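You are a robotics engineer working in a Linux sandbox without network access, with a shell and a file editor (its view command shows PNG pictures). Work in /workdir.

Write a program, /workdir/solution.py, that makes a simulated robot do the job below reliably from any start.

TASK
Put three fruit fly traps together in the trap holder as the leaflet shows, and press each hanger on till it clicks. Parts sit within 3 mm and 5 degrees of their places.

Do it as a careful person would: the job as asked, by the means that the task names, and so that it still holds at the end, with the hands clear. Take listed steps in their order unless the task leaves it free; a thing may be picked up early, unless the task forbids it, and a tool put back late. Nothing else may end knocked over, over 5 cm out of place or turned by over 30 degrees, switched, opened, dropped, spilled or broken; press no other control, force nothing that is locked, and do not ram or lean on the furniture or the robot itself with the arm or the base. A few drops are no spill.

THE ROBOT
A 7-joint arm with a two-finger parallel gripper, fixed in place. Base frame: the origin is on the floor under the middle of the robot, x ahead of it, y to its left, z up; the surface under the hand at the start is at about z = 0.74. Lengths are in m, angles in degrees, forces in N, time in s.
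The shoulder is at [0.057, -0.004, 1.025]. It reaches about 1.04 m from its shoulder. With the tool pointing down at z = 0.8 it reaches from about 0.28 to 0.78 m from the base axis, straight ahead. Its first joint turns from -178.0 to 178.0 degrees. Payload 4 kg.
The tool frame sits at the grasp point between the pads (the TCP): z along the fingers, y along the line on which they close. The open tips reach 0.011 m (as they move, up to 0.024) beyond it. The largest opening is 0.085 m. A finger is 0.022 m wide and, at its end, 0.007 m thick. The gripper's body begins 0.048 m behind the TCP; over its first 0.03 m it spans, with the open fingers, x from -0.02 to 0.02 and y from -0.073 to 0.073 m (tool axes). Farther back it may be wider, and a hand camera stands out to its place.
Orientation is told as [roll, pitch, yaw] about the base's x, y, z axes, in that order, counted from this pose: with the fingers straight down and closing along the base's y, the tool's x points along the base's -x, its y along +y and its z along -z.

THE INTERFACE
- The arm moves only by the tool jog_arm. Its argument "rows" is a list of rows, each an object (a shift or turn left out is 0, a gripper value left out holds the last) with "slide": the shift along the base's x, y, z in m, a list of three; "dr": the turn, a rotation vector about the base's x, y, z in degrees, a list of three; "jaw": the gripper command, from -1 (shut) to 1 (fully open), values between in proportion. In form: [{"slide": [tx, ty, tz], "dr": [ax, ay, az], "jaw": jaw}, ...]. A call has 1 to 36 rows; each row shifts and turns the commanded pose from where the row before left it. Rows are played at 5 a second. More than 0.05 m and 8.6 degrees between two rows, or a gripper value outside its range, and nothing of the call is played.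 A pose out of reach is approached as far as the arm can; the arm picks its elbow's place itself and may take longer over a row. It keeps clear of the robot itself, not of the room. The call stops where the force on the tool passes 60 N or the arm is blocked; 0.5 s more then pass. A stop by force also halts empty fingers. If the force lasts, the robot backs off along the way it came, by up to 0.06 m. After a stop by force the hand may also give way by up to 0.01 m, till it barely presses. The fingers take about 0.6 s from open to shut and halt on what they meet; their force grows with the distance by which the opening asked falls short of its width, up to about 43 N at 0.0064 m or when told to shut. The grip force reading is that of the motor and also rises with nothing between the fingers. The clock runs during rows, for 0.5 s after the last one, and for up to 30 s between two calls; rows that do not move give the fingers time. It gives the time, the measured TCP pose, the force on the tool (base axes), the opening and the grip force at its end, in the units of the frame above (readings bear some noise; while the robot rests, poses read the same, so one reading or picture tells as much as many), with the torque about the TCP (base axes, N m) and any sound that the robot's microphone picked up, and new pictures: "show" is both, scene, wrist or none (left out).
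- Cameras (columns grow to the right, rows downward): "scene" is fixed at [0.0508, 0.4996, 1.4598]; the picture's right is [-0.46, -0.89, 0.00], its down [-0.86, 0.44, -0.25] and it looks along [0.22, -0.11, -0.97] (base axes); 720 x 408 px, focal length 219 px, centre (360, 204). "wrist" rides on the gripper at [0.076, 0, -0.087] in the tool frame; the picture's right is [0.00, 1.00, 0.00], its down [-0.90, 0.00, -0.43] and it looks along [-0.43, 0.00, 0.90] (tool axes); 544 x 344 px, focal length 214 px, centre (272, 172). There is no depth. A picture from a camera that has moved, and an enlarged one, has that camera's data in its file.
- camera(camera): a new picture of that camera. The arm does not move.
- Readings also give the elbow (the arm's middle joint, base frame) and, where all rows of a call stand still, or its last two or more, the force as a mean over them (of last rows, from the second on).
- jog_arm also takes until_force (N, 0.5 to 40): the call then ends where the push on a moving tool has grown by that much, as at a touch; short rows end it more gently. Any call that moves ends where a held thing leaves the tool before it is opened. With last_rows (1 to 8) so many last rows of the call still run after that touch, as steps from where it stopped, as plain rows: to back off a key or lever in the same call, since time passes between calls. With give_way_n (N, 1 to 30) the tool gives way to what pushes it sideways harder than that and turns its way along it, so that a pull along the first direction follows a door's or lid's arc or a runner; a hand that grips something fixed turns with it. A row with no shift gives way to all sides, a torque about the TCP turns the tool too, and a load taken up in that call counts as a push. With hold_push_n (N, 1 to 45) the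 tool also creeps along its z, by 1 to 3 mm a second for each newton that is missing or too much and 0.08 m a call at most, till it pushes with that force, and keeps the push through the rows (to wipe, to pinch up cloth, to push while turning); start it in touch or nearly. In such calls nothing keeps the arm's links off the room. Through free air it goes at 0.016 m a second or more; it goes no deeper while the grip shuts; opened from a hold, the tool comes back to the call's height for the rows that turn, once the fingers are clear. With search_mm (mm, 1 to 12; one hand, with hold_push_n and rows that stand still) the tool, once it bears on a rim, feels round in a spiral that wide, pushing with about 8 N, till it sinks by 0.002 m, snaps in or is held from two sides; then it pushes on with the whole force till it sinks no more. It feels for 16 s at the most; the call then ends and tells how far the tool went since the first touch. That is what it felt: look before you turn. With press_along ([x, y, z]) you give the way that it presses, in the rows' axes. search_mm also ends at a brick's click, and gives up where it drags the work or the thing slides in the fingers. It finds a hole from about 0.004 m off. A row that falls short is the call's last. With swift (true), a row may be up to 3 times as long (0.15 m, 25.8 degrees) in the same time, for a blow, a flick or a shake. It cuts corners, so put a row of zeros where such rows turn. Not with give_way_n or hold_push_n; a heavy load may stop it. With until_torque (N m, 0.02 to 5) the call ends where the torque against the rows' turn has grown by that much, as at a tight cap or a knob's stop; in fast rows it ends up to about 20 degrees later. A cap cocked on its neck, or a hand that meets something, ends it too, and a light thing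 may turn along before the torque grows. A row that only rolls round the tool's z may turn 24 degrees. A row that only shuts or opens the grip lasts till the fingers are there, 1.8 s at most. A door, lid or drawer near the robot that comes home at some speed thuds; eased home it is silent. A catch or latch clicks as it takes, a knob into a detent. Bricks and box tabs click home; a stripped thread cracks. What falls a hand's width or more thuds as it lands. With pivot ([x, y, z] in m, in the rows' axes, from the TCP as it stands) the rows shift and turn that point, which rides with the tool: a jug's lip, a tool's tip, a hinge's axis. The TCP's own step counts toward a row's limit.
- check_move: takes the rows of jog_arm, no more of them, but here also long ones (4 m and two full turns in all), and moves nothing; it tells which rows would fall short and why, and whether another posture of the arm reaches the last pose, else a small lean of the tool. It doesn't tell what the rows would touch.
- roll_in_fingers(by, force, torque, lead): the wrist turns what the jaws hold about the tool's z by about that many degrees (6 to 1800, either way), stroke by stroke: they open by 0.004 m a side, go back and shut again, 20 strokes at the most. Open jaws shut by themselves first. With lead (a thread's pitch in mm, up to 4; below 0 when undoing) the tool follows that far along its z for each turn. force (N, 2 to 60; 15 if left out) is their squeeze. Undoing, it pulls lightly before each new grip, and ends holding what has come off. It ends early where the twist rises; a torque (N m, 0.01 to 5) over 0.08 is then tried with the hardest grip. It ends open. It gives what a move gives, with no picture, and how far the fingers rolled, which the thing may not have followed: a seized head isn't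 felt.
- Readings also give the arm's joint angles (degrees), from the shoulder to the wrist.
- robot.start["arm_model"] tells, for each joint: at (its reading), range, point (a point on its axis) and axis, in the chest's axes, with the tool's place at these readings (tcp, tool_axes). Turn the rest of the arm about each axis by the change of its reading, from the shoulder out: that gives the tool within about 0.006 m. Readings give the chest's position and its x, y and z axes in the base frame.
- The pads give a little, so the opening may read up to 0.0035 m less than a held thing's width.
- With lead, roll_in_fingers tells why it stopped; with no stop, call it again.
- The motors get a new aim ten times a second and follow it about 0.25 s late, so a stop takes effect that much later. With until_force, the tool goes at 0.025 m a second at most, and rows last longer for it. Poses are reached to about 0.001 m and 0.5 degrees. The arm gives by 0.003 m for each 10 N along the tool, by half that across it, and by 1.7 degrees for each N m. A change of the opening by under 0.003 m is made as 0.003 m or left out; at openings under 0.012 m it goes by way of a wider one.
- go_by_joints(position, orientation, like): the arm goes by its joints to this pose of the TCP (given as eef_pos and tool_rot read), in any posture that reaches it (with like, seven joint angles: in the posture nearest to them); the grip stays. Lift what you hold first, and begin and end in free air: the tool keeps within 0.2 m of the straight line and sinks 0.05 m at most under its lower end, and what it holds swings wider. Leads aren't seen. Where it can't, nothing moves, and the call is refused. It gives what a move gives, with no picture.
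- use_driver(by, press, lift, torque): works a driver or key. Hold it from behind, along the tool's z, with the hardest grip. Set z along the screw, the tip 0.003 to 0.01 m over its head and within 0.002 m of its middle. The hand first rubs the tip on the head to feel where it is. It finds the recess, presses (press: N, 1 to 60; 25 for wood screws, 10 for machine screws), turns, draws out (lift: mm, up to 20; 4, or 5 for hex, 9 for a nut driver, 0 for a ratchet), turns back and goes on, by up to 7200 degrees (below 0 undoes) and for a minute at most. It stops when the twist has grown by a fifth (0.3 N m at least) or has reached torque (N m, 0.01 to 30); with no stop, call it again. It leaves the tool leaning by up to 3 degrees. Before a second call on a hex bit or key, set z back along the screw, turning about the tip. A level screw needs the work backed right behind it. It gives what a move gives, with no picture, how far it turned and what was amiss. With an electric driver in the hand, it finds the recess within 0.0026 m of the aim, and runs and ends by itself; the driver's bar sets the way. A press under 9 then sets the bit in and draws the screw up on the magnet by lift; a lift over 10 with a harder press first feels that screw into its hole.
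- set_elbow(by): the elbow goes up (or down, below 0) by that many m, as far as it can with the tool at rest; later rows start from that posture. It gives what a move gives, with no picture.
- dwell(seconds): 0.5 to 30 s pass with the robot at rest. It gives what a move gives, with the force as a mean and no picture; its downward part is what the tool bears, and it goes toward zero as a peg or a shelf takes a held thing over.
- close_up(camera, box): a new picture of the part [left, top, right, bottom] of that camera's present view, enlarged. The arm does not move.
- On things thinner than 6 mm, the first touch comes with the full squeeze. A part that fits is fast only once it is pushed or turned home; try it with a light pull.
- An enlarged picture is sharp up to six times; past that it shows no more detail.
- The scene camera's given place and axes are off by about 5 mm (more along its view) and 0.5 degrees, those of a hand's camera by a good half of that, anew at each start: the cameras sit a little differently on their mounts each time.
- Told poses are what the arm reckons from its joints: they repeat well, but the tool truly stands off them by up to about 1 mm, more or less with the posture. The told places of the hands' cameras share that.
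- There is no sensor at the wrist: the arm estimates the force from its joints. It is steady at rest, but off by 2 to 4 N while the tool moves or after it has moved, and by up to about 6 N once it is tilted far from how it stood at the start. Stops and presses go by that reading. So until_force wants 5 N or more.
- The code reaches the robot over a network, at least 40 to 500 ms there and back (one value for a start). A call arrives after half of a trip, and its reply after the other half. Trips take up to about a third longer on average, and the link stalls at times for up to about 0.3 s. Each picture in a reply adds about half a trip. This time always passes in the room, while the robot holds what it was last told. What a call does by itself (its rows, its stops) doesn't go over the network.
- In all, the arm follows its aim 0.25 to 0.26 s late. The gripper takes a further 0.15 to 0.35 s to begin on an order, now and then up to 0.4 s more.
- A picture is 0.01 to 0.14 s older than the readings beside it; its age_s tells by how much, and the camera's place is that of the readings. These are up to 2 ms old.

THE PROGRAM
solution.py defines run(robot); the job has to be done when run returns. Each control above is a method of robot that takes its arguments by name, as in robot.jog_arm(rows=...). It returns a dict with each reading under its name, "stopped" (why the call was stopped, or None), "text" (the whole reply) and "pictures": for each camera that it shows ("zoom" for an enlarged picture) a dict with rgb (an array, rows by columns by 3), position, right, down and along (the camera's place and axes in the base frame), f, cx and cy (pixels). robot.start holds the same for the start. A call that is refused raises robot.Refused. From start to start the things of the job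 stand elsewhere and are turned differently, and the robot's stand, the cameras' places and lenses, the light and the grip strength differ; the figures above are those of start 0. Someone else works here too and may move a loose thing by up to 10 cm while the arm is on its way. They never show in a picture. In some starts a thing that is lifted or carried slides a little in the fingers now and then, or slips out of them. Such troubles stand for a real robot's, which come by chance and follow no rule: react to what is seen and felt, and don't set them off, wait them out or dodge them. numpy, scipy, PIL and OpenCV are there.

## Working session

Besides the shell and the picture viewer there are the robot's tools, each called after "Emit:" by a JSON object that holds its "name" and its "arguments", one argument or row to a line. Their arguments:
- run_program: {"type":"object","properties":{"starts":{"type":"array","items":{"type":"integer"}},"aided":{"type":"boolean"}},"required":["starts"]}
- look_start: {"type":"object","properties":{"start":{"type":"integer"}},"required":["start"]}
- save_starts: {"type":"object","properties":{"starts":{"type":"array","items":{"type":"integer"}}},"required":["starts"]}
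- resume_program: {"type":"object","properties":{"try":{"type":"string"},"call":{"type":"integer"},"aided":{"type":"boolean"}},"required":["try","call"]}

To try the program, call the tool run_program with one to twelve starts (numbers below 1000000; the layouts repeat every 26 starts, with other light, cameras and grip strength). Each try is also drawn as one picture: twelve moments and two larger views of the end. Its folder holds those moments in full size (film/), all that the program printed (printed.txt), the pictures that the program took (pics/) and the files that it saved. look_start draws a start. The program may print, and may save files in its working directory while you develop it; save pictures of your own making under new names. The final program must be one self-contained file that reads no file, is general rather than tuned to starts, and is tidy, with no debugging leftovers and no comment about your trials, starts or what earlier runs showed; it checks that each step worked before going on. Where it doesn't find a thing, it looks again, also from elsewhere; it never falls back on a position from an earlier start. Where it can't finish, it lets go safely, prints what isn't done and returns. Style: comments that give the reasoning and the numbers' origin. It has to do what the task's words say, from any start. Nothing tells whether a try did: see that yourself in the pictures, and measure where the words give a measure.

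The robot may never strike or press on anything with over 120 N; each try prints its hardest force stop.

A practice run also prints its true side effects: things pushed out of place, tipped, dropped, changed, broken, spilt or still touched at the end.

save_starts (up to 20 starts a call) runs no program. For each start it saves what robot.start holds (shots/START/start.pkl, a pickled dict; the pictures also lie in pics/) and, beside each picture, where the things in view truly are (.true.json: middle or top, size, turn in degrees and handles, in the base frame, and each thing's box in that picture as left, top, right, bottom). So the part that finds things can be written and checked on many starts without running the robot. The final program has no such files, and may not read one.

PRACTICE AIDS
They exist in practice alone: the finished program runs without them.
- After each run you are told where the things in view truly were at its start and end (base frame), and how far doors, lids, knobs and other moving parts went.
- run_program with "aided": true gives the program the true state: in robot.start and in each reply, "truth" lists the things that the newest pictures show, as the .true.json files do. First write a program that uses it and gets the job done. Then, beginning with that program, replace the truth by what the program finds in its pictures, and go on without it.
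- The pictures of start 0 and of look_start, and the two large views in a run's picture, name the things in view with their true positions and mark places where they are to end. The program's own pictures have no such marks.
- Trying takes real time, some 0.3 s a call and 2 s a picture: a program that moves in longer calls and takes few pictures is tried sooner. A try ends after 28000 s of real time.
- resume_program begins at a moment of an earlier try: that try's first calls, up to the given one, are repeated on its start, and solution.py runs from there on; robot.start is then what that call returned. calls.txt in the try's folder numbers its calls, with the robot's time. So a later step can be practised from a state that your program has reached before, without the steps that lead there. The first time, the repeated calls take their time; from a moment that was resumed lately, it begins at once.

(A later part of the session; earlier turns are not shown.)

```bash
cd /workdir && cat src/e_*.py src/f_*.py
```

```text
# ---------------------------------------------------------------- the arm

class Arm:
    """Moves the hand and keeps track of the commanded pose.

    The arm sticks within about 1 mm of its aim and rows add up on the aim, not
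    on the measured pose.  So the aim is what is tracked here; it is taken anew
    from the readings only after a call that ended early or fell short.
    """
    ROW_STEP, ROW_TURN = 0.045, 8.0     # just under the interface's limits for a row
    MOST_SWING = 160                    # joint 7 ends at 175 from "camera away from the base"

    def __init__(self, robot):
        self.robot = robot
        self.jaw = 1.0
        self.catch = None       # true after a catch was heard to take, false after one was heard to let go
        self._read(robot.start)
        self.aim = self.pose
        model = robot.start['arm_model']
        points = np.array(model['point'] + [model['tcp']])
        chest = Frame(np.array(robot.start['chest position']), np.array(robot.start['chest axes']).T)
        self.shoulder = chest.out(points[1])
        self.upper, self.fore, self.wrist = (np.linalg.norm(points[b] - points[a])
                                             for a, b in ((1, 3), (3, 5), (5, 7)))

    def _read(self, reply):
        self.reply = reply
        axes = Rotation.from_euler('xyz', reply['tool_rot'], degrees=True).as_matrix() * [-1, 1, -1]
        self.pose = Pose.of(Frame(np.array(reply['eef_pos']), axes))
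        self.opening = reply['opening']
        self.push = reply['force'][2]
        for sound in re.findall('snap|click|pop', str(reply.get('heard'))):
            self.catch = sound != 'pop'

    # Paths run in cylinder coordinates round the shoulder, so that they neither
    # cut through the robot's column nor wind joint 7 past its end.

    def azimuth(self, point):
        return bearing(point - self.shoulder)

    def radius(self, point):
        return apart(point, self.shoulder)

    def swing(self, pose):
        """The hand's heading counted from straight outward: about joint 7's angle."""
        return wrap(pose.heading - self.azimuth(pose.tcp))

    def polar(self, radius, azimuth, z, swing, lean=0.0, roll=0.0):
        return Pose(at_height(self.shoulder + radius * level(azimuth), z), azimuth + swing, lean, roll)

    def path(self, start, goal, step=ROW_STEP, ease=False):
        """The poses after each row from start to goal."""
        a, b = (np.array([self.radius(p.tcp), self.azimuth(p.tcp), p.tcp[2], self.swing(p), p.lean, p.roll])
                for p in (start, goal))
        change = b - a
        change[1] = wrap(change[1])
        length = np.linalg.norm([change[0], np.radians(change[1]) * max(a[0], b[0]), change[2]])
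        angle = np.hypot(abs(change[1] + change[3]) + abs(change[5]), change[4]) + abs(change[5])
        count = max(1, int(np.ceil(max(length / step, angle / self.ROW_TURN) - 1e-6)))
        steps = np.ones(count)
        if ease and count > 1:
            steps = np.r_[0.4, steps[1:], 0.4, 0.2]
        return [self.polar(*(a + change * t)) for t in np.cumsum(steps) / steps.sum()]

    @staticmethod
    def rows(start, poses):
        """Rows through the poses, and the pose they end at: they are rounded so that no remainders add up."""
        rows, frame = [], start.frame
        for pose in poses:
            slide = np.round(pose.tcp - frame.origin, 4)
            dr = np.round(Rotation.from_matrix(pose.frame.axes @ frame.axes.T).as_rotvec(degrees=True), 1)
            frame = Frame(frame.origin + slide, rotvec(np.radians(dr)) @ frame.axes)
            rows.append({'slide': slide.tolist(), 'dr': dr.tolist()})
        return rows, Pose.of(frame)

    def strain(self, pose):
        """How near a pose is to the arm's limits, elbow up: 0 is easy, over 1 is out of reach."""
        finger = pose.frame.axis
        to_wrist = pose.tcp - self.wrist * finger - self.shoulder
        span = np.linalg.norm(to_wrist)
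        longest = self.upper + self.fore
        ahead = to_wrist / span
        along = (span ** 2 + self.upper ** 2 - self.fore ** 2) / (2 * span)
        elbow = ahead * along + unit(UP - ahead * ahead[2]) * np.sqrt(max(self.upper ** 2 - along ** 2, 0))
        bend = np.degrees(np.arccos(np.clip(unit(to_wrist - elbow) @ finger, -1, 1)))
        # Each limit with the distance from it at which it begins to count: the arm stretched out,
        # the elbow folded, the wrist over the shoulder, joint 6 and joint 7 at their ends.
        return max(0.0, 1 - (longest - 0.004 - span) / 0.04, 1 - (span - 0.24) / 0.05,
                   1 - (np.hypot(*to_wrist[:2]) - 0.15) / 0.01, 1 - (113 - bend) / 12,
                   1 - (self.MOST_SWING - abs(self.swing(pose))) / 40)

    def play(self, poses, **options):
        """Plays rows through these poses; returns why it ended early, or None."""
        for first in range(0, len(poses), 36):
            rows, end = self.rows(self.aim, poses[first:first + 36])
            rows[0]['jaw'] = self.jaw
            try:
                self._read(self.robot.jog_arm(rows=rows, **options))
            except self.robot.Refused as refusal:
                return str(refusal)
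            reason = self.reply['stopped']
            if not reason and 'out of reach' in self.reply['text']:
                reason = 'out of reach'
            self.aim = self.pose if reason else end
            if reason:
                return reason
        return None

    def move(self, *waypoints, step=ROW_STEP):
        """Goes through free air and comes to rest."""
        poses = []
        for start, goal in zip((self.aim,) + waypoints, waypoints):
            poses += self.path(start, goal, step, ease=True)
        reason = self.play(poses + poses[-1:])
        if reason:
            raise Mishap(f'a free move ended early: {reason}')

    def feel(self, goal, force, step=0.004):
        """Goes slowly to the goal; returns why it ended early (a touch), or None."""
        return self.play(self.path(self.aim, goal, step), until_force=force)

    def set_jaws(self, opening):
        """The command is in proportion to the opening; 5 rows cover its delay and travel."""
        self.jaw = float(np.clip(2 * opening / FULL_OPENING - 1, -1, 1))
        self.play([self.aim] * 5)

    def raise_elbow(self):
        """Turning the hand drags the elbow sideways, which uses up the wrist's range."""
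        if abs(self.reply['joint angles'][2]) > 25:
            with contextlib.suppress(self.robot.Refused):
                self._read(self.robot.set_elbow(by=0.3))



# ---------------------------------------------------------------- room to move

PLAYS = 14 * MM, 7 * MM         # the jaws open this much wider than a part: as a rule, and in a tight place
ALL_ROUND = tuple(range(0, 360, 15))
BACK = 0.06                     # the hand waits this far behind a grip: its tips are then 3 cm from the part
MARGIN = 0.015                  # room kept on the way, for parts that were placed from afar


@dataclass(eq=False)
class Thing:
    shape: Shape
    frame: Frame

    @property
    def middle(self):
        return self.frame.out(self.shape.middle)

    @property
    def points(self):
        return self.frame.out(self.shape.surface)

    @property
    def upright(self):
        return self.frame.tilt < 10

    @property
    def resting(self):
        """Whether it lies on the bare table, rather than on or against something."""
        return any(abs(tilt - self.frame.tilt) < 4 and abs(TABLE + height - self.frame.origin[2]) < 3 * MM
                   for tilt, height in self.shape.rests)

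    @property
    def level(self):
        """Its frame with y level, whatever its turn about its own axis."""
        return Frame(self.frame.origin, turn('z', bearing(self.frame.axis)) @ turn('y', self.frame.tilt))


@dataclass(frozen=True)
class Hold:
    """How the hand holds a part.

    The part's axis crosses the pads at the angle pitch (0: the fingers point along it
    from its top).  The axis's point at height above the foot lies inset behind the
    tips and offset from the pads' middle line.  With a twist of 90 about the fingers,
    the jaws close on the part's two ends instead.
    """
    shape: Shape
    pitch: float
    height: float
    inset: float = 0.0
    offset: float = 0.0
    twist: float = 0.0
    play: float = PLAYS[0]

    @property
    def width(self):
        return self.shape.height if self.twist else self.shape.width

    @property
    def opening(self):
        return self.width + self.play

    def hand(self, frame, spin):
        """The hand's frame on a part that has this frame, turned about the part's axis by spin."""
        axes = turn('z', spin) @ turn('y', -self.pitch) @ turn('z', self.twist) * [1, -1, -1]
        return frame @ Frame(self.height * UP - axes @ [self.offset, 0, tip_reach(self.width) - self.inset], axes)

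    def clears(self, frame, points):
        """Whether the hand, shut or opened, stays 2 mm from points that lie round the part's axis."""
        hand = self.hand(frame, 0)
        return all(hand_room(points, hand, opening) > 1.9 * MM for opening in (self.width, self.opening))

    @property
    def contact(self):
        """The length over which each pad (22 mm wide) lies on the part."""
        if self.twist:
            return self.inset
        along = np.arange(*self.shape.band, 0.5 * MM) - self.height
        across = self.offset + along * math.sin(math.radians(self.pitch))
        depth = self.inset + along * math.cos(math.radians(self.pitch))
        return 0.5 * MM * np.sum((np.abs(across) < 10.5 * MM) & (depth > 0) & (depth < 30 * MM))

    def cost(self):
        """A long, deep contact and ample play are safest; a hand square to the part needs the least room."""
        short = 1 - min(self.contact, 22 * MM) / (22 * MM)
        shallow = (0.9 - self.inset / (10 * MM)) ** 2 if 60 < abs(self.pitch) < 120 else 0.0
        return short + shallow + abs(wrap(self.pitch, 90)) / 40 + 0.4 * (self.play < PLAYS[0])


@functools.lru_cache(maxsize=None)
def holds(shape):
    """The firm holds on a part that keep the fingers off its wider portions, best first."""
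    low, high = shape.band
    heights = np.arange(max(low, high - 23 * MM) + 0.5 * MM, high - 2 * MM, MM)
    every = [Hold(shape, 0, height) for height in heights]
    for sign in (1, -1):
        # A hand that leans on an upright part has it near the pads' lower corner.
        every += [Hold(shape, sign * pitch, height, 0, -sign * 6 * MM) for pitch in (10, 20, 30) for height in heights]
        every += [Hold(shape, sign * pitch, height, 1.5 * MM) for pitch in (40, 50, 130, 140) for height in heights]
        every += [Hold(shape, sign * pitch, height, inset * MM)
                  for pitch, inset in ((90, 9), (90, 5), (90, 2), (70, 4)) for height in heights[::2]]
        if shape.height + PLAYS[0] < FULL_OPENING:
            every += [Hold(shape, 90, shape.height / 2, inset * MM, twist=sign * 90) for inset in (9, 5)]
    every += [replace(hold, play=PLAYS[1]) for hold in every]
    wider = shape.surface[np.hypot(*shape.surface[:, :2].T) > shape.width / 2 + MM]
    return sorted((hold for hold in every if hold.twist or (hold.contact > 6.7 * MM and hold.clears(ORIGIN, wider))),
                  key=lambda hold: hold.cost)


@dataclass(frozen=True, eq=False)
class Site:
    """A part's frame at which the hand is to take or leave it.

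    spins: the turns of the hand about the part's axis that will do;
    trap:  the parts round the same axis, whose place is so well known that the hand may come close.
    """
    frame: Frame
    spins: tuple = ALL_ROUND
    trap: tuple = ()


@dataclass(frozen=True)
class Plan:
    cost: float
    hold: Hold
    source: Site
    take: Pose
    target: Site
    leave: Pose


def hand_room(cloud, hand, opening):
    """The least distance of the hand from the points, up to 3 cm; behind the palm 5 mm count for nothing."""
    local = hand.into(cloud)
    local = local[(np.abs(local - [0.02, 0, -0.16]) < [0.11, 0.11, 0.23]).all(axis=1), None]
    if not len(local):
        return 0.03
    boxes = hand_boxes(opening)
    gaps = np.linalg.norm(np.maximum(np.maximum(boxes[:, 0] - local, local - boxes[:, 1]), 0), axis=2).min(axis=0)
    gaps[BOXES_IN_VIEW:] -= 5 * MM
    return min(0.03, gaps.min())


def hand_height(hand, opening):
    """How far the hand stays above the table; behind the palm 8 mm count for nothing."""
    lowest = (hand_boxes(opening) * hand.axes[2]).min(axis=1).sum(axis=1) + hand.origin[2] - TABLE
    lowest[BOXES_IN_VIEW:] -= 8 * MM
    return lowest.min()


class Scene:
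    """What stands where, and how the hand can get at it."""

    def __init__(self, arm, holder, leaflet, outline):
        self.arm, self.holder, self.leaflet, self.outline = arm, holder, leaflet, outline
        self.loose = []
        self.traps = [[] for _ in range(3)]         # the parts put in so far, ring by ring
        self.shunned = []                           # poses at which the hand met something or fell short
        u, v = np.meshgrid(np.linspace(-BOARD[0], BOARD[0], 45), np.linspace(-BOARD[1], BOARD[1], 13))
        fixed = [holder.out(np.c_[u.flat, v.flat, 0 * u.ravel() + BOARD[2]])]
        fixed += [ring.out(RING.surface) for ring in ring_frames(holder)]
        if leaflet is not None:
            # The sheet is placed to about 1 cm, so it is taken as that much nearer and larger.
            u, z = np.meshgrid(np.linspace(-1, 1, 31) * (LEAFLET_HALF_WIDTH + 0.01),
                               np.linspace(0, LEAFLET_HEIGHT + 0.01, 20))
            fixed.append(leaflet.out(np.c_[u.flat, z.ravel() * np.tan(np.radians(LEAFLET_LEAN)) - 0.01, z.flat]))
        self.fixed = np.concatenate(fixed)

    def things(self):
        return self.loose + sum(self.traps, [])

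    def missing(self):
        """The kinds of which fewer than three are accounted for."""
        return [shape for shape in ORDER if sum(thing.shape is shape for thing in self.things()) < 3]

    def due(self, ring):
        """The kind of part that a trap needs next; None once it has all."""
        return (ORDER + (None,))[len(self.traps[ring])]

    def seat(self, shape, ring):
        """The frame that a part is to have in a trap; a hanger's eye then lies along the holder."""
        trap = self.traps[ring]
        foot = trap[0].frame.origin if trap else ring_frames(self.holder)[ring].origin
        return Frame(at_height(foot, TABLE + BOARD[2] + SEAT[shape]), self.holder.axes)

    def side(self, point):
        """1 for a point behind the holder, -1 for one in front of it or beyond its ends."""
        along, back, _ = self.holder.into(point)
        return 1 if back > BOARD[1] and abs(along) < BOARD[0] + 0.08 else -1

    def blocks(self, thing, ring):
        """Whether a loose part reaches over a trap's place."""
        offsets = ring_frames(self.holder)[ring].into(thing.points)
        return np.hypot(offsets[:, 0], offsets[:, 1]).min() < BOWL.radius

    def cloud(self, without=(), built=()):
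        """Points on everything; built: shapes that are taken as already in all three traps."""
        things = [thing for thing in self.things() if thing not in without]
        things += [Thing(shape, self.seat(shape, ring)) for shape in built for ring in range(3)]
        return np.concatenate([self.fixed] + [thing.points for thing in things])

    def on_table(self, points):
        """Where a loose part's middle can be."""
        allowed = inside(self.outline, points) > 0.015
        if self.leaflet is not None:
            local = self.leaflet.into(points)
            allowed &= (np.abs(local[..., 0]) > LEAFLET_HALF_WIDTH + 0.02) | (local[..., 1] < -0.003)
        return allowed

    def vacant(self, points, shape):
        """Where the middle of a further part of this shape can be."""
        local = np.abs(self.holder.into(points))
        allowed = self.on_table(points) & ((local[..., 0] > BOARD[0]) | (local[..., 1] > BOARD[1]))
        for thing in self.loose:
            gaps = np.linalg.norm((points - thing.middle)[..., :2], axis=-1)
            allowed &= gaps > 0.8 * (thing.shape.radius + shape.radius)
        return allowed

    def possible(self, thing):
        """Whether a part can be there: over the table, and with nothing else in the core of its body."""
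        core = 0.7 * min(thing.shape.radius, thing.shape.middle[2])
        others = np.concatenate([other.points for other in self.loose] + [self.fixed])
        return (self.on_table(thing.middle) and thing.points[:, 2].min() > TABLE - 4 * MM
                and np.linalg.norm(others - thing.middle, axis=1).min() > core
                and all(np.linalg.norm(other.middle - thing.middle) > 2 * core
                        for other in self.things() if other.shape is thing.shape))

    def free_spots(self, thing, count=6):
        """Places on the table within easy reach, with room round them also once the traps stand."""
        grid = plan_grid(self.holder, TABLE, 0.02)
        room = cKDTree(self.cloud([thing], ORDER)[:, :2]).query(grid[..., :2])[0]
        radius = np.linalg.norm((grid - self.arm.shoulder)[..., :2], axis=2)
        merit = np.minimum(room, 0.11) - 0.04 * np.linalg.norm(grid - thing.middle, axis=2) + 0.05
        merit *= (self.on_table(grid) & (inside(self.outline, grid) > 0.04 + thing.shape.radius)
                  & (radius > 0.36) & (radius < 0.64) & (room > thing.shape.radius + 0.025))
        return peaks(merit, grid, 0.07, 0, count)

    def approaches(self, hold, site):
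        """(cost, spin) for each spin that the arm can reach, cheapest first."""
        options = []
        for spin in site.spins:
            hand = hold.hand(site.frame, spin)
            slant = 180 - hand.tilt
            if slant < 75:
                pose = Pose.of(hand)
                strain = max(self.arm.strain(p) for p in (pose, pose.shifted(BACK * UP), pose.backed(BACK)))
                swing = self.arm.swing(pose)
                effort = abs(swing - self.arm.swing(self.arm.aim)) / 1200 + (swing / 350) ** 2 + abs(pose.roll) / 60
                effort += max(0.0, slant - 52) / 12     # a hand that lies flat sweeps over much of the table
                effort += 2 * sum(apart(pose.tcp, other.tcp) < 0.02 and abs(wrap(pose.heading - other.heading)) < 25
                                  for other in self.shunned)
                if strain < 0.9:
                    options.append((1.5 * strain ** 2 + effort, spin))
        return sorted(options)

    def access(self, hold, site, options, cloud, limit):
        """(cost, pose) of the best of the options with room for the hand; no pose if none costs under limit."""
        best = limit, None
        if site.trap and not hold.clears(site.frame, np.concatenate([thing.points for thing in site.trap])):
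            return best
        for cost, spin in options:
            if cost >= best[0]:
                break
            hand = hold.hand(site.frame, spin)
            if hand_height(hand, hold.width) < 1.9 * MM or hand_height(hand, hold.opening) < MM:
                continue
            room = hand_room(cloud, hand, hold.opening)
            if room > 2.5 * MM:     # also on the way in, and on the way up
                room = min(room, *(hand_room(cloud, hand.shifted(by), hold.opening)
                                   for by in (-0.03 * hand.axis, 0.03 * UP)))
                cost += 1.5 * max(0.0, 1 - room / 0.018) ** 2
                if room > 2.5 * MM and cost < best[0]:
                    best = cost, Pose.of(hand)
        return best

    def ease(self, thing, cloud):
        """The cost of the best way to pick a part up at all."""
        site = Site(thing.level)
        plan = self.plan(thing.shape, site, [site], cloud)
        return 0.5 * (plan.cost + plan.hold.cost) if plan else np.inf

    def plan(self, shape, source, targets, cloud, limit=np.inf):
        """The cheapest way to bring a part from a source to one of the targets; None if none costs under limit."""
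        best, known, sites = None, {}, [source] + targets
        near = {site: cloud[np.linalg.norm(cloud - site.frame.origin, axis=1) < 0.42] for site in sites}
        for hold in holds(shape):
            if hold.cost >= limit:
                break
            if (hold.pitch, hold.twist) not in known:       # the reach hardly depends on the rest of the hold
                known[hold.pitch, hold.twist] = {site: self.approaches(hold, site) for site in near}
            options = known[hold.pitch, hold.twist]
            least = min((options[site][0][0] for site in targets if options[site]), default=np.inf)
            if least == np.inf:
                continue
            first, take = self.access(hold, source, options[source], near[source], limit - hold.cost - least)
            for site in targets if take else ():
                second, leave = self.access(hold, site, options[site], near[site], limit - hold.cost - first)
                if leave:
                    limit = hold.cost + first + second
                    best = Plan(limit, hold, source, take, site, leave)
        return best

    def route(self, goal, opening, held=None):
        """Waypoints to the goal: to a height, across and to the goal's height, as low as leaves room.

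        held is a Thing in the hand's axes.  It is kept over the table and carried low, where a fall
        does least harm.  The arm may also draw in: far out it can't rise much, and so it gets round things.
        """
        arm, cloud = self.arm, self.cloud()

        def room(pose):
            hand = pose.frame
            gaps = [hand_room(cloud, hand, opening), hand_height(hand, opening)]
            if held:
                part = Thing(held.shape, hand @ held.frame)
                gaps += [held.shape.distance(part.frame.into(cloud)).min(), part.points[:, 2].min() - TABLE]
            return min(gaps)

        def from_edge(pose):
            return min(0.05, inside(self.outline, pose.tcp)) if held else 0.05

        def raised(pose, z, limit):
            return arm.polar(min(arm.radius(pose.tcp), limit), arm.azimuth(pose.tcp), z, arm.swing(pose),
                             pose.lean, pose.roll)

        start = arm.aim
        margins = min(MARGIN, room(start) - 2 * MM), MARGIN, min(MARGIN, room(goal) - 2 * MM)
        most = max(1.0, arm.strain(start), arm.strain(goal)) + 0.01
        edge = min(from_edge(start), from_edge(goal)) - 0.01
        lowest = (min if held else max)(start.tcp[2], goal.tcp[2])
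        for z in np.arange(lowest, max(1.16, start.tcp[2] + 0.01), 0.02):
            for limit in (1.0, 0.76, 0.7, 0.62, 0.54, 0.47, 0.4):
                way = [raised(start, z, limit), raised(goal, z, limit), goal]
                legs = [arm.path(a, b, 0.02) for a, b in zip([start] + way, way)]
                if all(arm.strain(pose) < most and from_edge(pose) > edge for leg in legs for pose in leg) and \
                        all(room(pose) > margin for leg, margin in zip(legs, margins) for pose in leg):
                    return way
        return None
```

```bash
cd /workdir && cat src/g_*.py
```

```text
# ---------------------------------------------------------------- looking round

class Eyes:
    """Takes the wrist camera round and keeps the scene up to date."""
    HIGH, LOW = 1.06, 0.98      # TCP heights for wide and for close looks; the traps reach 0.905
    # Quality of a fit.  Bare places get under 0.25, so FOUND will do where a part is expected.
    FOUND = 0.36
    # A part that leans on something gets up to about these if it is taken as resting on the table.
    SURE = {BOWL: 0.52, CAGE: 0.7, PLUG: 0.7, DOME: 0.44, HANGER: 0.6}
    # From afar the edges are less sharp, and shadows can pass for a dome or a hanger.
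    SURE_AFAR = {BOWL: 0.5, CAGE: 0.5, PLUG: 0.5, DOME: 0.45, HANGER: 0.64}
    # The share of a part's edges that shows it to be in its seat.
    SEATED = {BOWL: 0.52, CAGE: 0.65, PLUG: 0.65, DOME: 0.47, HANGER: 0.65}

    def __init__(self, robot, arm):
        self.robot, self.arm = robot, arm
        self.focal = robot.start['pictures']['wrist']['f']
        self.mount = np.zeros(6)
        self.scene = self.tint = None
        self.last_seen = {}     # for each kind of part, where one was last lost from the hand or from sight

    def look(self, point=None, half=None):
        """A wrist picture: the whole view, or enlarged to half a height of half round a point."""
        if point is None:
            picture = self.robot.camera(camera='wrist')['pictures']['wrist']
        else:
            local = (self.arm.pose.frame @ CAMERA).into(point)
            extent = np.clip(self.focal * half / local[2] / WRIST_SIZE[1], 1 / 12, 1 / 2) * WRIST_SIZE
            middle = np.clip(WRIST_SIZE / 2 + self.focal * local[:2] / local[2], extent, WRIST_SIZE - extent)
            box = np.round(np.r_[middle - extent, middle + extent]).astype(int).tolist()
            picture = self.robot.close_up(camera='wrist', box=box)['pictures']['zoom']
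        return View(picture, self.arm.opening, self.mount)

    def close_look(self, shape, place):
        return self.look(place, 0.035 + shape.height / 2.4)

    def travel(self, goal, held=None):
        """Goes to a pose by a free way; before the scene is known, all poses are above the parts."""
        way = self.scene.route(goal, self.arm.opening, held) if self.scene else [goal]
        if way is None:
            raise Mishap('no free way was found')
        self.arm.move(*way, step=0.03 if held else Arm.ROW_STEP)
        self.arm.raise_elbow()

    def look_from(self, pose, point=None, half=None):
        self.travel(pose)
        return self.look(point, half)

    def inspect(self, shape, place, swing=None):
        """A close look at a place, with the camera 5 cm from straight above it."""
        arm = self.arm
        swing = math.copysign(80, arm.swing(arm.aim)) if swing is None else swing
        for radius in (0.64, 0.58, 0.52, 0.46):
            pose = arm.polar(np.clip(arm.radius(place), 0.34, radius), arm.azimuth(place), self.LOW, swing)
            pose = pose.shifted(-0.03 * level(pose.heading))
            if hand_room(self.scene.fixed, pose.frame, arm.opening) > 0.025:
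                break
        self.travel(pose)
        return self.close_look(shape, place)

    def circle(self, shape, place):
        """Close looks at a place from above it and from 12 cm to its sides and its front."""
        arm = self.arm
        radius, views = np.clip(arm.radius(place), 0.4, 0.6), []
        for nearer, aside, swing in ((0, -0.05, -90), (0.15, 0, 0), (0.05, 0, 0), (0, 0.05, 90)):
            pose = arm.polar(max(radius - nearer, 0.33), arm.azimuth(place) + math.degrees(aside / radius), self.LOW, swing)
            if nearer > 0.1:
                pose = replace(pose, lean=25)       # or the place would lie beyond the picture's top
            views.append(self.look_from(pose, at_height(place, TABLE + 0.045), 0.055 + shape.height / 2.4))
        return views

    def sweep(self, azimuths, radius=0.52):
        """Wide views from high above, begun at the nearer end."""
        arm = self.arm
        if abs(azimuths[-1] - arm.azimuth(arm.aim.tcp)) < abs(azimuths[0] - arm.azimuth(arm.aim.tcp)):
            azimuths = azimuths[::-1]
        swing = math.copysign(90, arm.swing(arm.aim))
        return [self.look_from(arm.polar(radius, azimuth, self.HIGH, swing)) for azimuth in azimuths]

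    def sweep_table(self, holder, shift=0, radius=0.52):
        """Six views 22 degrees apart cover the table, 0.6 m to either side of the holder."""
        return self.sweep(self.arm.azimuth(holder.origin) + shift + np.arange(-55, 56, 22), radius)

    def holder_guesses(self):
        """Where the start's pictures show the holder, and then a sweep round the robot."""
        pictures = self.robot.start['pictures']
        yield find_holder(View(pictures['scene']))
        yield find_holder(View(pictures['wrist'], self.arm.opening))
        for azimuth in (0, 35, 70, -35, -70):
            yield find_holder(self.sweep([azimuth])[0])

    def explore(self):
        """Finds the holder, the camera's mount, the table, the leaflet and the parts."""
        arm = self.arm
        for guess in self.holder_guesses():
            if guess is None:
                continue
            wide, close = self.sweep_table(guess), []
            side = math.copysign(1, arm.swing(arm.aim))
            for along, swing, z in ((-0.1, 120, 0.93), (0.1, 40, 0.98), (-0.1, -40, 0.98), (0.1, -120, 0.93)):
                over = guess.out([along, 0, 0])
                pose = arm.polar(min(arm.radius(over), 0.62), arm.azimuth(over), z, side * swing)
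                close.append(self.look_from(pose, guess.out([0.62 * along, 0, 0.02]), 0.09))
            mount, holder, found = calibrate(close, guess)
            if found > 0.6:
                break
        else:
            raise Failure('the holder was not found')
        self.mount = mount
        for view in wide:
            view.remount(mount)
        self.tint = table_tint(wide, holder)
        self.scene = Scene(arm, holder, find_leaflet(wide, self.tint, holder), find_table(wide, self.tint, holder))
        self.take_stock(wide, untouched=True)
        if self.scene.missing():
            self.survey()

    def survey(self):
        """Looks the table over anew; while a part is missing, also from other places."""
        for shift, radius in ((0, 0.52), (11, 0.42), (-8, 0.62)):
            views = self.sweep_table(self.scene.holder, shift, radius)
            self.take_stock(views)
            for shape in self.scene.missing():
                self.hunt(shape, views)
            if not self.scene.missing():
                break

    def colours(self, views, shape):
        """For each view, what looks like this kind of part and is none of those that are known."""
        colours = [evidence(view, shape, self.tint) for view in views]
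        for (view, colour), thing in itertools.product(zip(views, colours), self.scene.things()):
            if thing.shape is shape:
                colour[cv2.dilate(view.silhouette(shape, thing.frame).astype(np.uint8), np.ones((3, 3))) > 0] = 0
        return colours

    def take_stock(self, views, untouched=False):
        """Lists the parts that rest on the table, tall ones first.

        A part that may have fallen can lie anyhow, so each one in a new place gets a close look.
        """
        scene = self.scene
        before, scene.loose = scene.loose, []
        doubtful = []
        for shape in (BOWL, DOME, CAGE, PLUG, HANGER):
            unsure = []
            colours = [evidence(view, shape, self.tint) for view in views]
            for place in likely_places(views, colours, shape, scene.holder, lambda at: scene.vacant(at, shape)):
                if shape not in scene.missing():
                    break
                view = max(views, key=lambda v: v.shows(place + 0.02 * np.r_[np.eye(3), -np.eye(3)]).mean()
                           + 0.3 * abs(unit(place - v.camera.origin)[2]))
                known = [old for old in before if old.shape is shape and apart(old.middle, place) < 0.015]
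                # Parts are laid out upright, and hangers on their side.
                tilt = known[0].frame.tilt if known else 90 if shape is HANGER else 0
                thing, quality = self.identify(view, shape, place, tilt)
                unmoved = known and known[0].resting and apart(known[0].middle, thing.middle) < 4 * MM
                if (unmoved and quality > self.FOUND) or (untouched and quality > self.SURE_AFAR[shape]):
                    self.enlist(thing)
                else:
                    unsure.append((quality, place))
            doubtful += [(shape, place) for _, place in sorted(unsure, key=lambda pair: -pair[0])[:5]]
        for shape, place in doubtful:
            if shape in scene.missing() and scene.vacant(place, shape):
                thing, quality = self.identify(self.inspect(shape, place), shape, place, 0, any_way=True)
                if quality > self.SURE[shape]:
                    self.enlist(thing)

    def hunt(self, shape, views):
        """Looks for a part that has fallen into its seat, or lies on or against something."""
        scene = self.scene
        for ring in range(3):
            if scene.due(ring) is shape and shape in scene.missing():
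                self.admit(self.inspect(shape, scene.seat(shape, ring).out(shape.middle)), shape, ring)
        places = likely_places(views, self.colours(views, shape), shape, scene.holder, scene.on_table)[:3]
        if shape in self.last_seen:
            places.insert(0 if shape.clear else 1, self.last_seen[shape])
        for place in places:
            if shape in scene.missing():
                close = self.circle(shape, place)
                fits = [fit for fit in locate(close, self.colours(close, shape), shape, place)
                        if fit[1] > self.FOUND and scene.possible(Thing(shape, fit[0]))]
                if fits:
                    scene.loose.append(Thing(shape, best_of(fits)[0]))

    def enlist(self, thing):
        if self.scene.possible(thing):
            self.scene.loose.append(thing)

    def identify(self, view, shape, place, tilt, any_way=False):
        """Fits a part that rests near a place at about this tilt, or in any way; returns it and the quality."""
        colour = evidence(view, shape, self.tint)
        rests = sorted(shape.rests, key=lambda rest: abs(rest[0] - tilt))[:None if any_way else 1]
        frame, quality = best_of([recognise(view, colour, shape, place, rest) for rest in rests])
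        return Thing(shape, frame), quality

    def confirm(self, thing):
        """Measures a loose part anew from where the hand is; false if it is no longer there."""
        shape = thing.shape
        view = self.close_look(shape, thing.middle)
        if thing.resting:
            seen, quality = self.identify(view, shape, thing.middle, thing.frame.tilt, any_way=True)
        else:
            fit = refine([view], shape, thing.frame, np.eye(3), (1.5, 1.5, 0.5, 1, 1, 1))
            frame, quality = judge([view], [evidence(view, shape, self.tint)], shape, *fit)
            seen = Thing(shape, frame)
        as_expected = apart(seen.middle, thing.middle) < 4 * MM and abs(seen.frame.tilt - thing.frame.tilt) < 5
        thing.frame = seen.frame
        return quality > (self.FOUND - 0.06 if as_expected else self.SURE[shape])

    def admit(self, view, shape, ring):
        """Counts a part to a trap if the view shows it in its seat there."""
        seat = self.scene.seat(shape, ring)
        # A bowl has 4 mm of play in its ring; the other parts are on the stem, but may have stuck higher up.
        frames = [seat.turned(turn('z', spin), seat.origin) for spin in spins(shape, 15)]
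        frame = search([view], shape, frames, lattice(FLAT, (4 if shape is BOWL else 1) * MM, MM), MM)[0]
        freedom = (2, 2, 0.5) if shape is BOWL else (1, 1, 1.5)
        frame, found = refine([view], shape, frame, np.eye(3), freedom + (0, 0, 8 if shape is HANGER else 0))
        _, quality = judge([view], [evidence(view, shape, self.tint)], shape, frame, found)
        seated = found > self.SEATED[shape] and quality > self.FOUND and np.abs(frame.origin - seat.origin).max() < 4.5 * MM
        if seated:
            self.scene.traps[ring].append(Thing(shape, Frame(at_height(frame.origin, seat.origin[2]), frame.axes)))
        return seated
```

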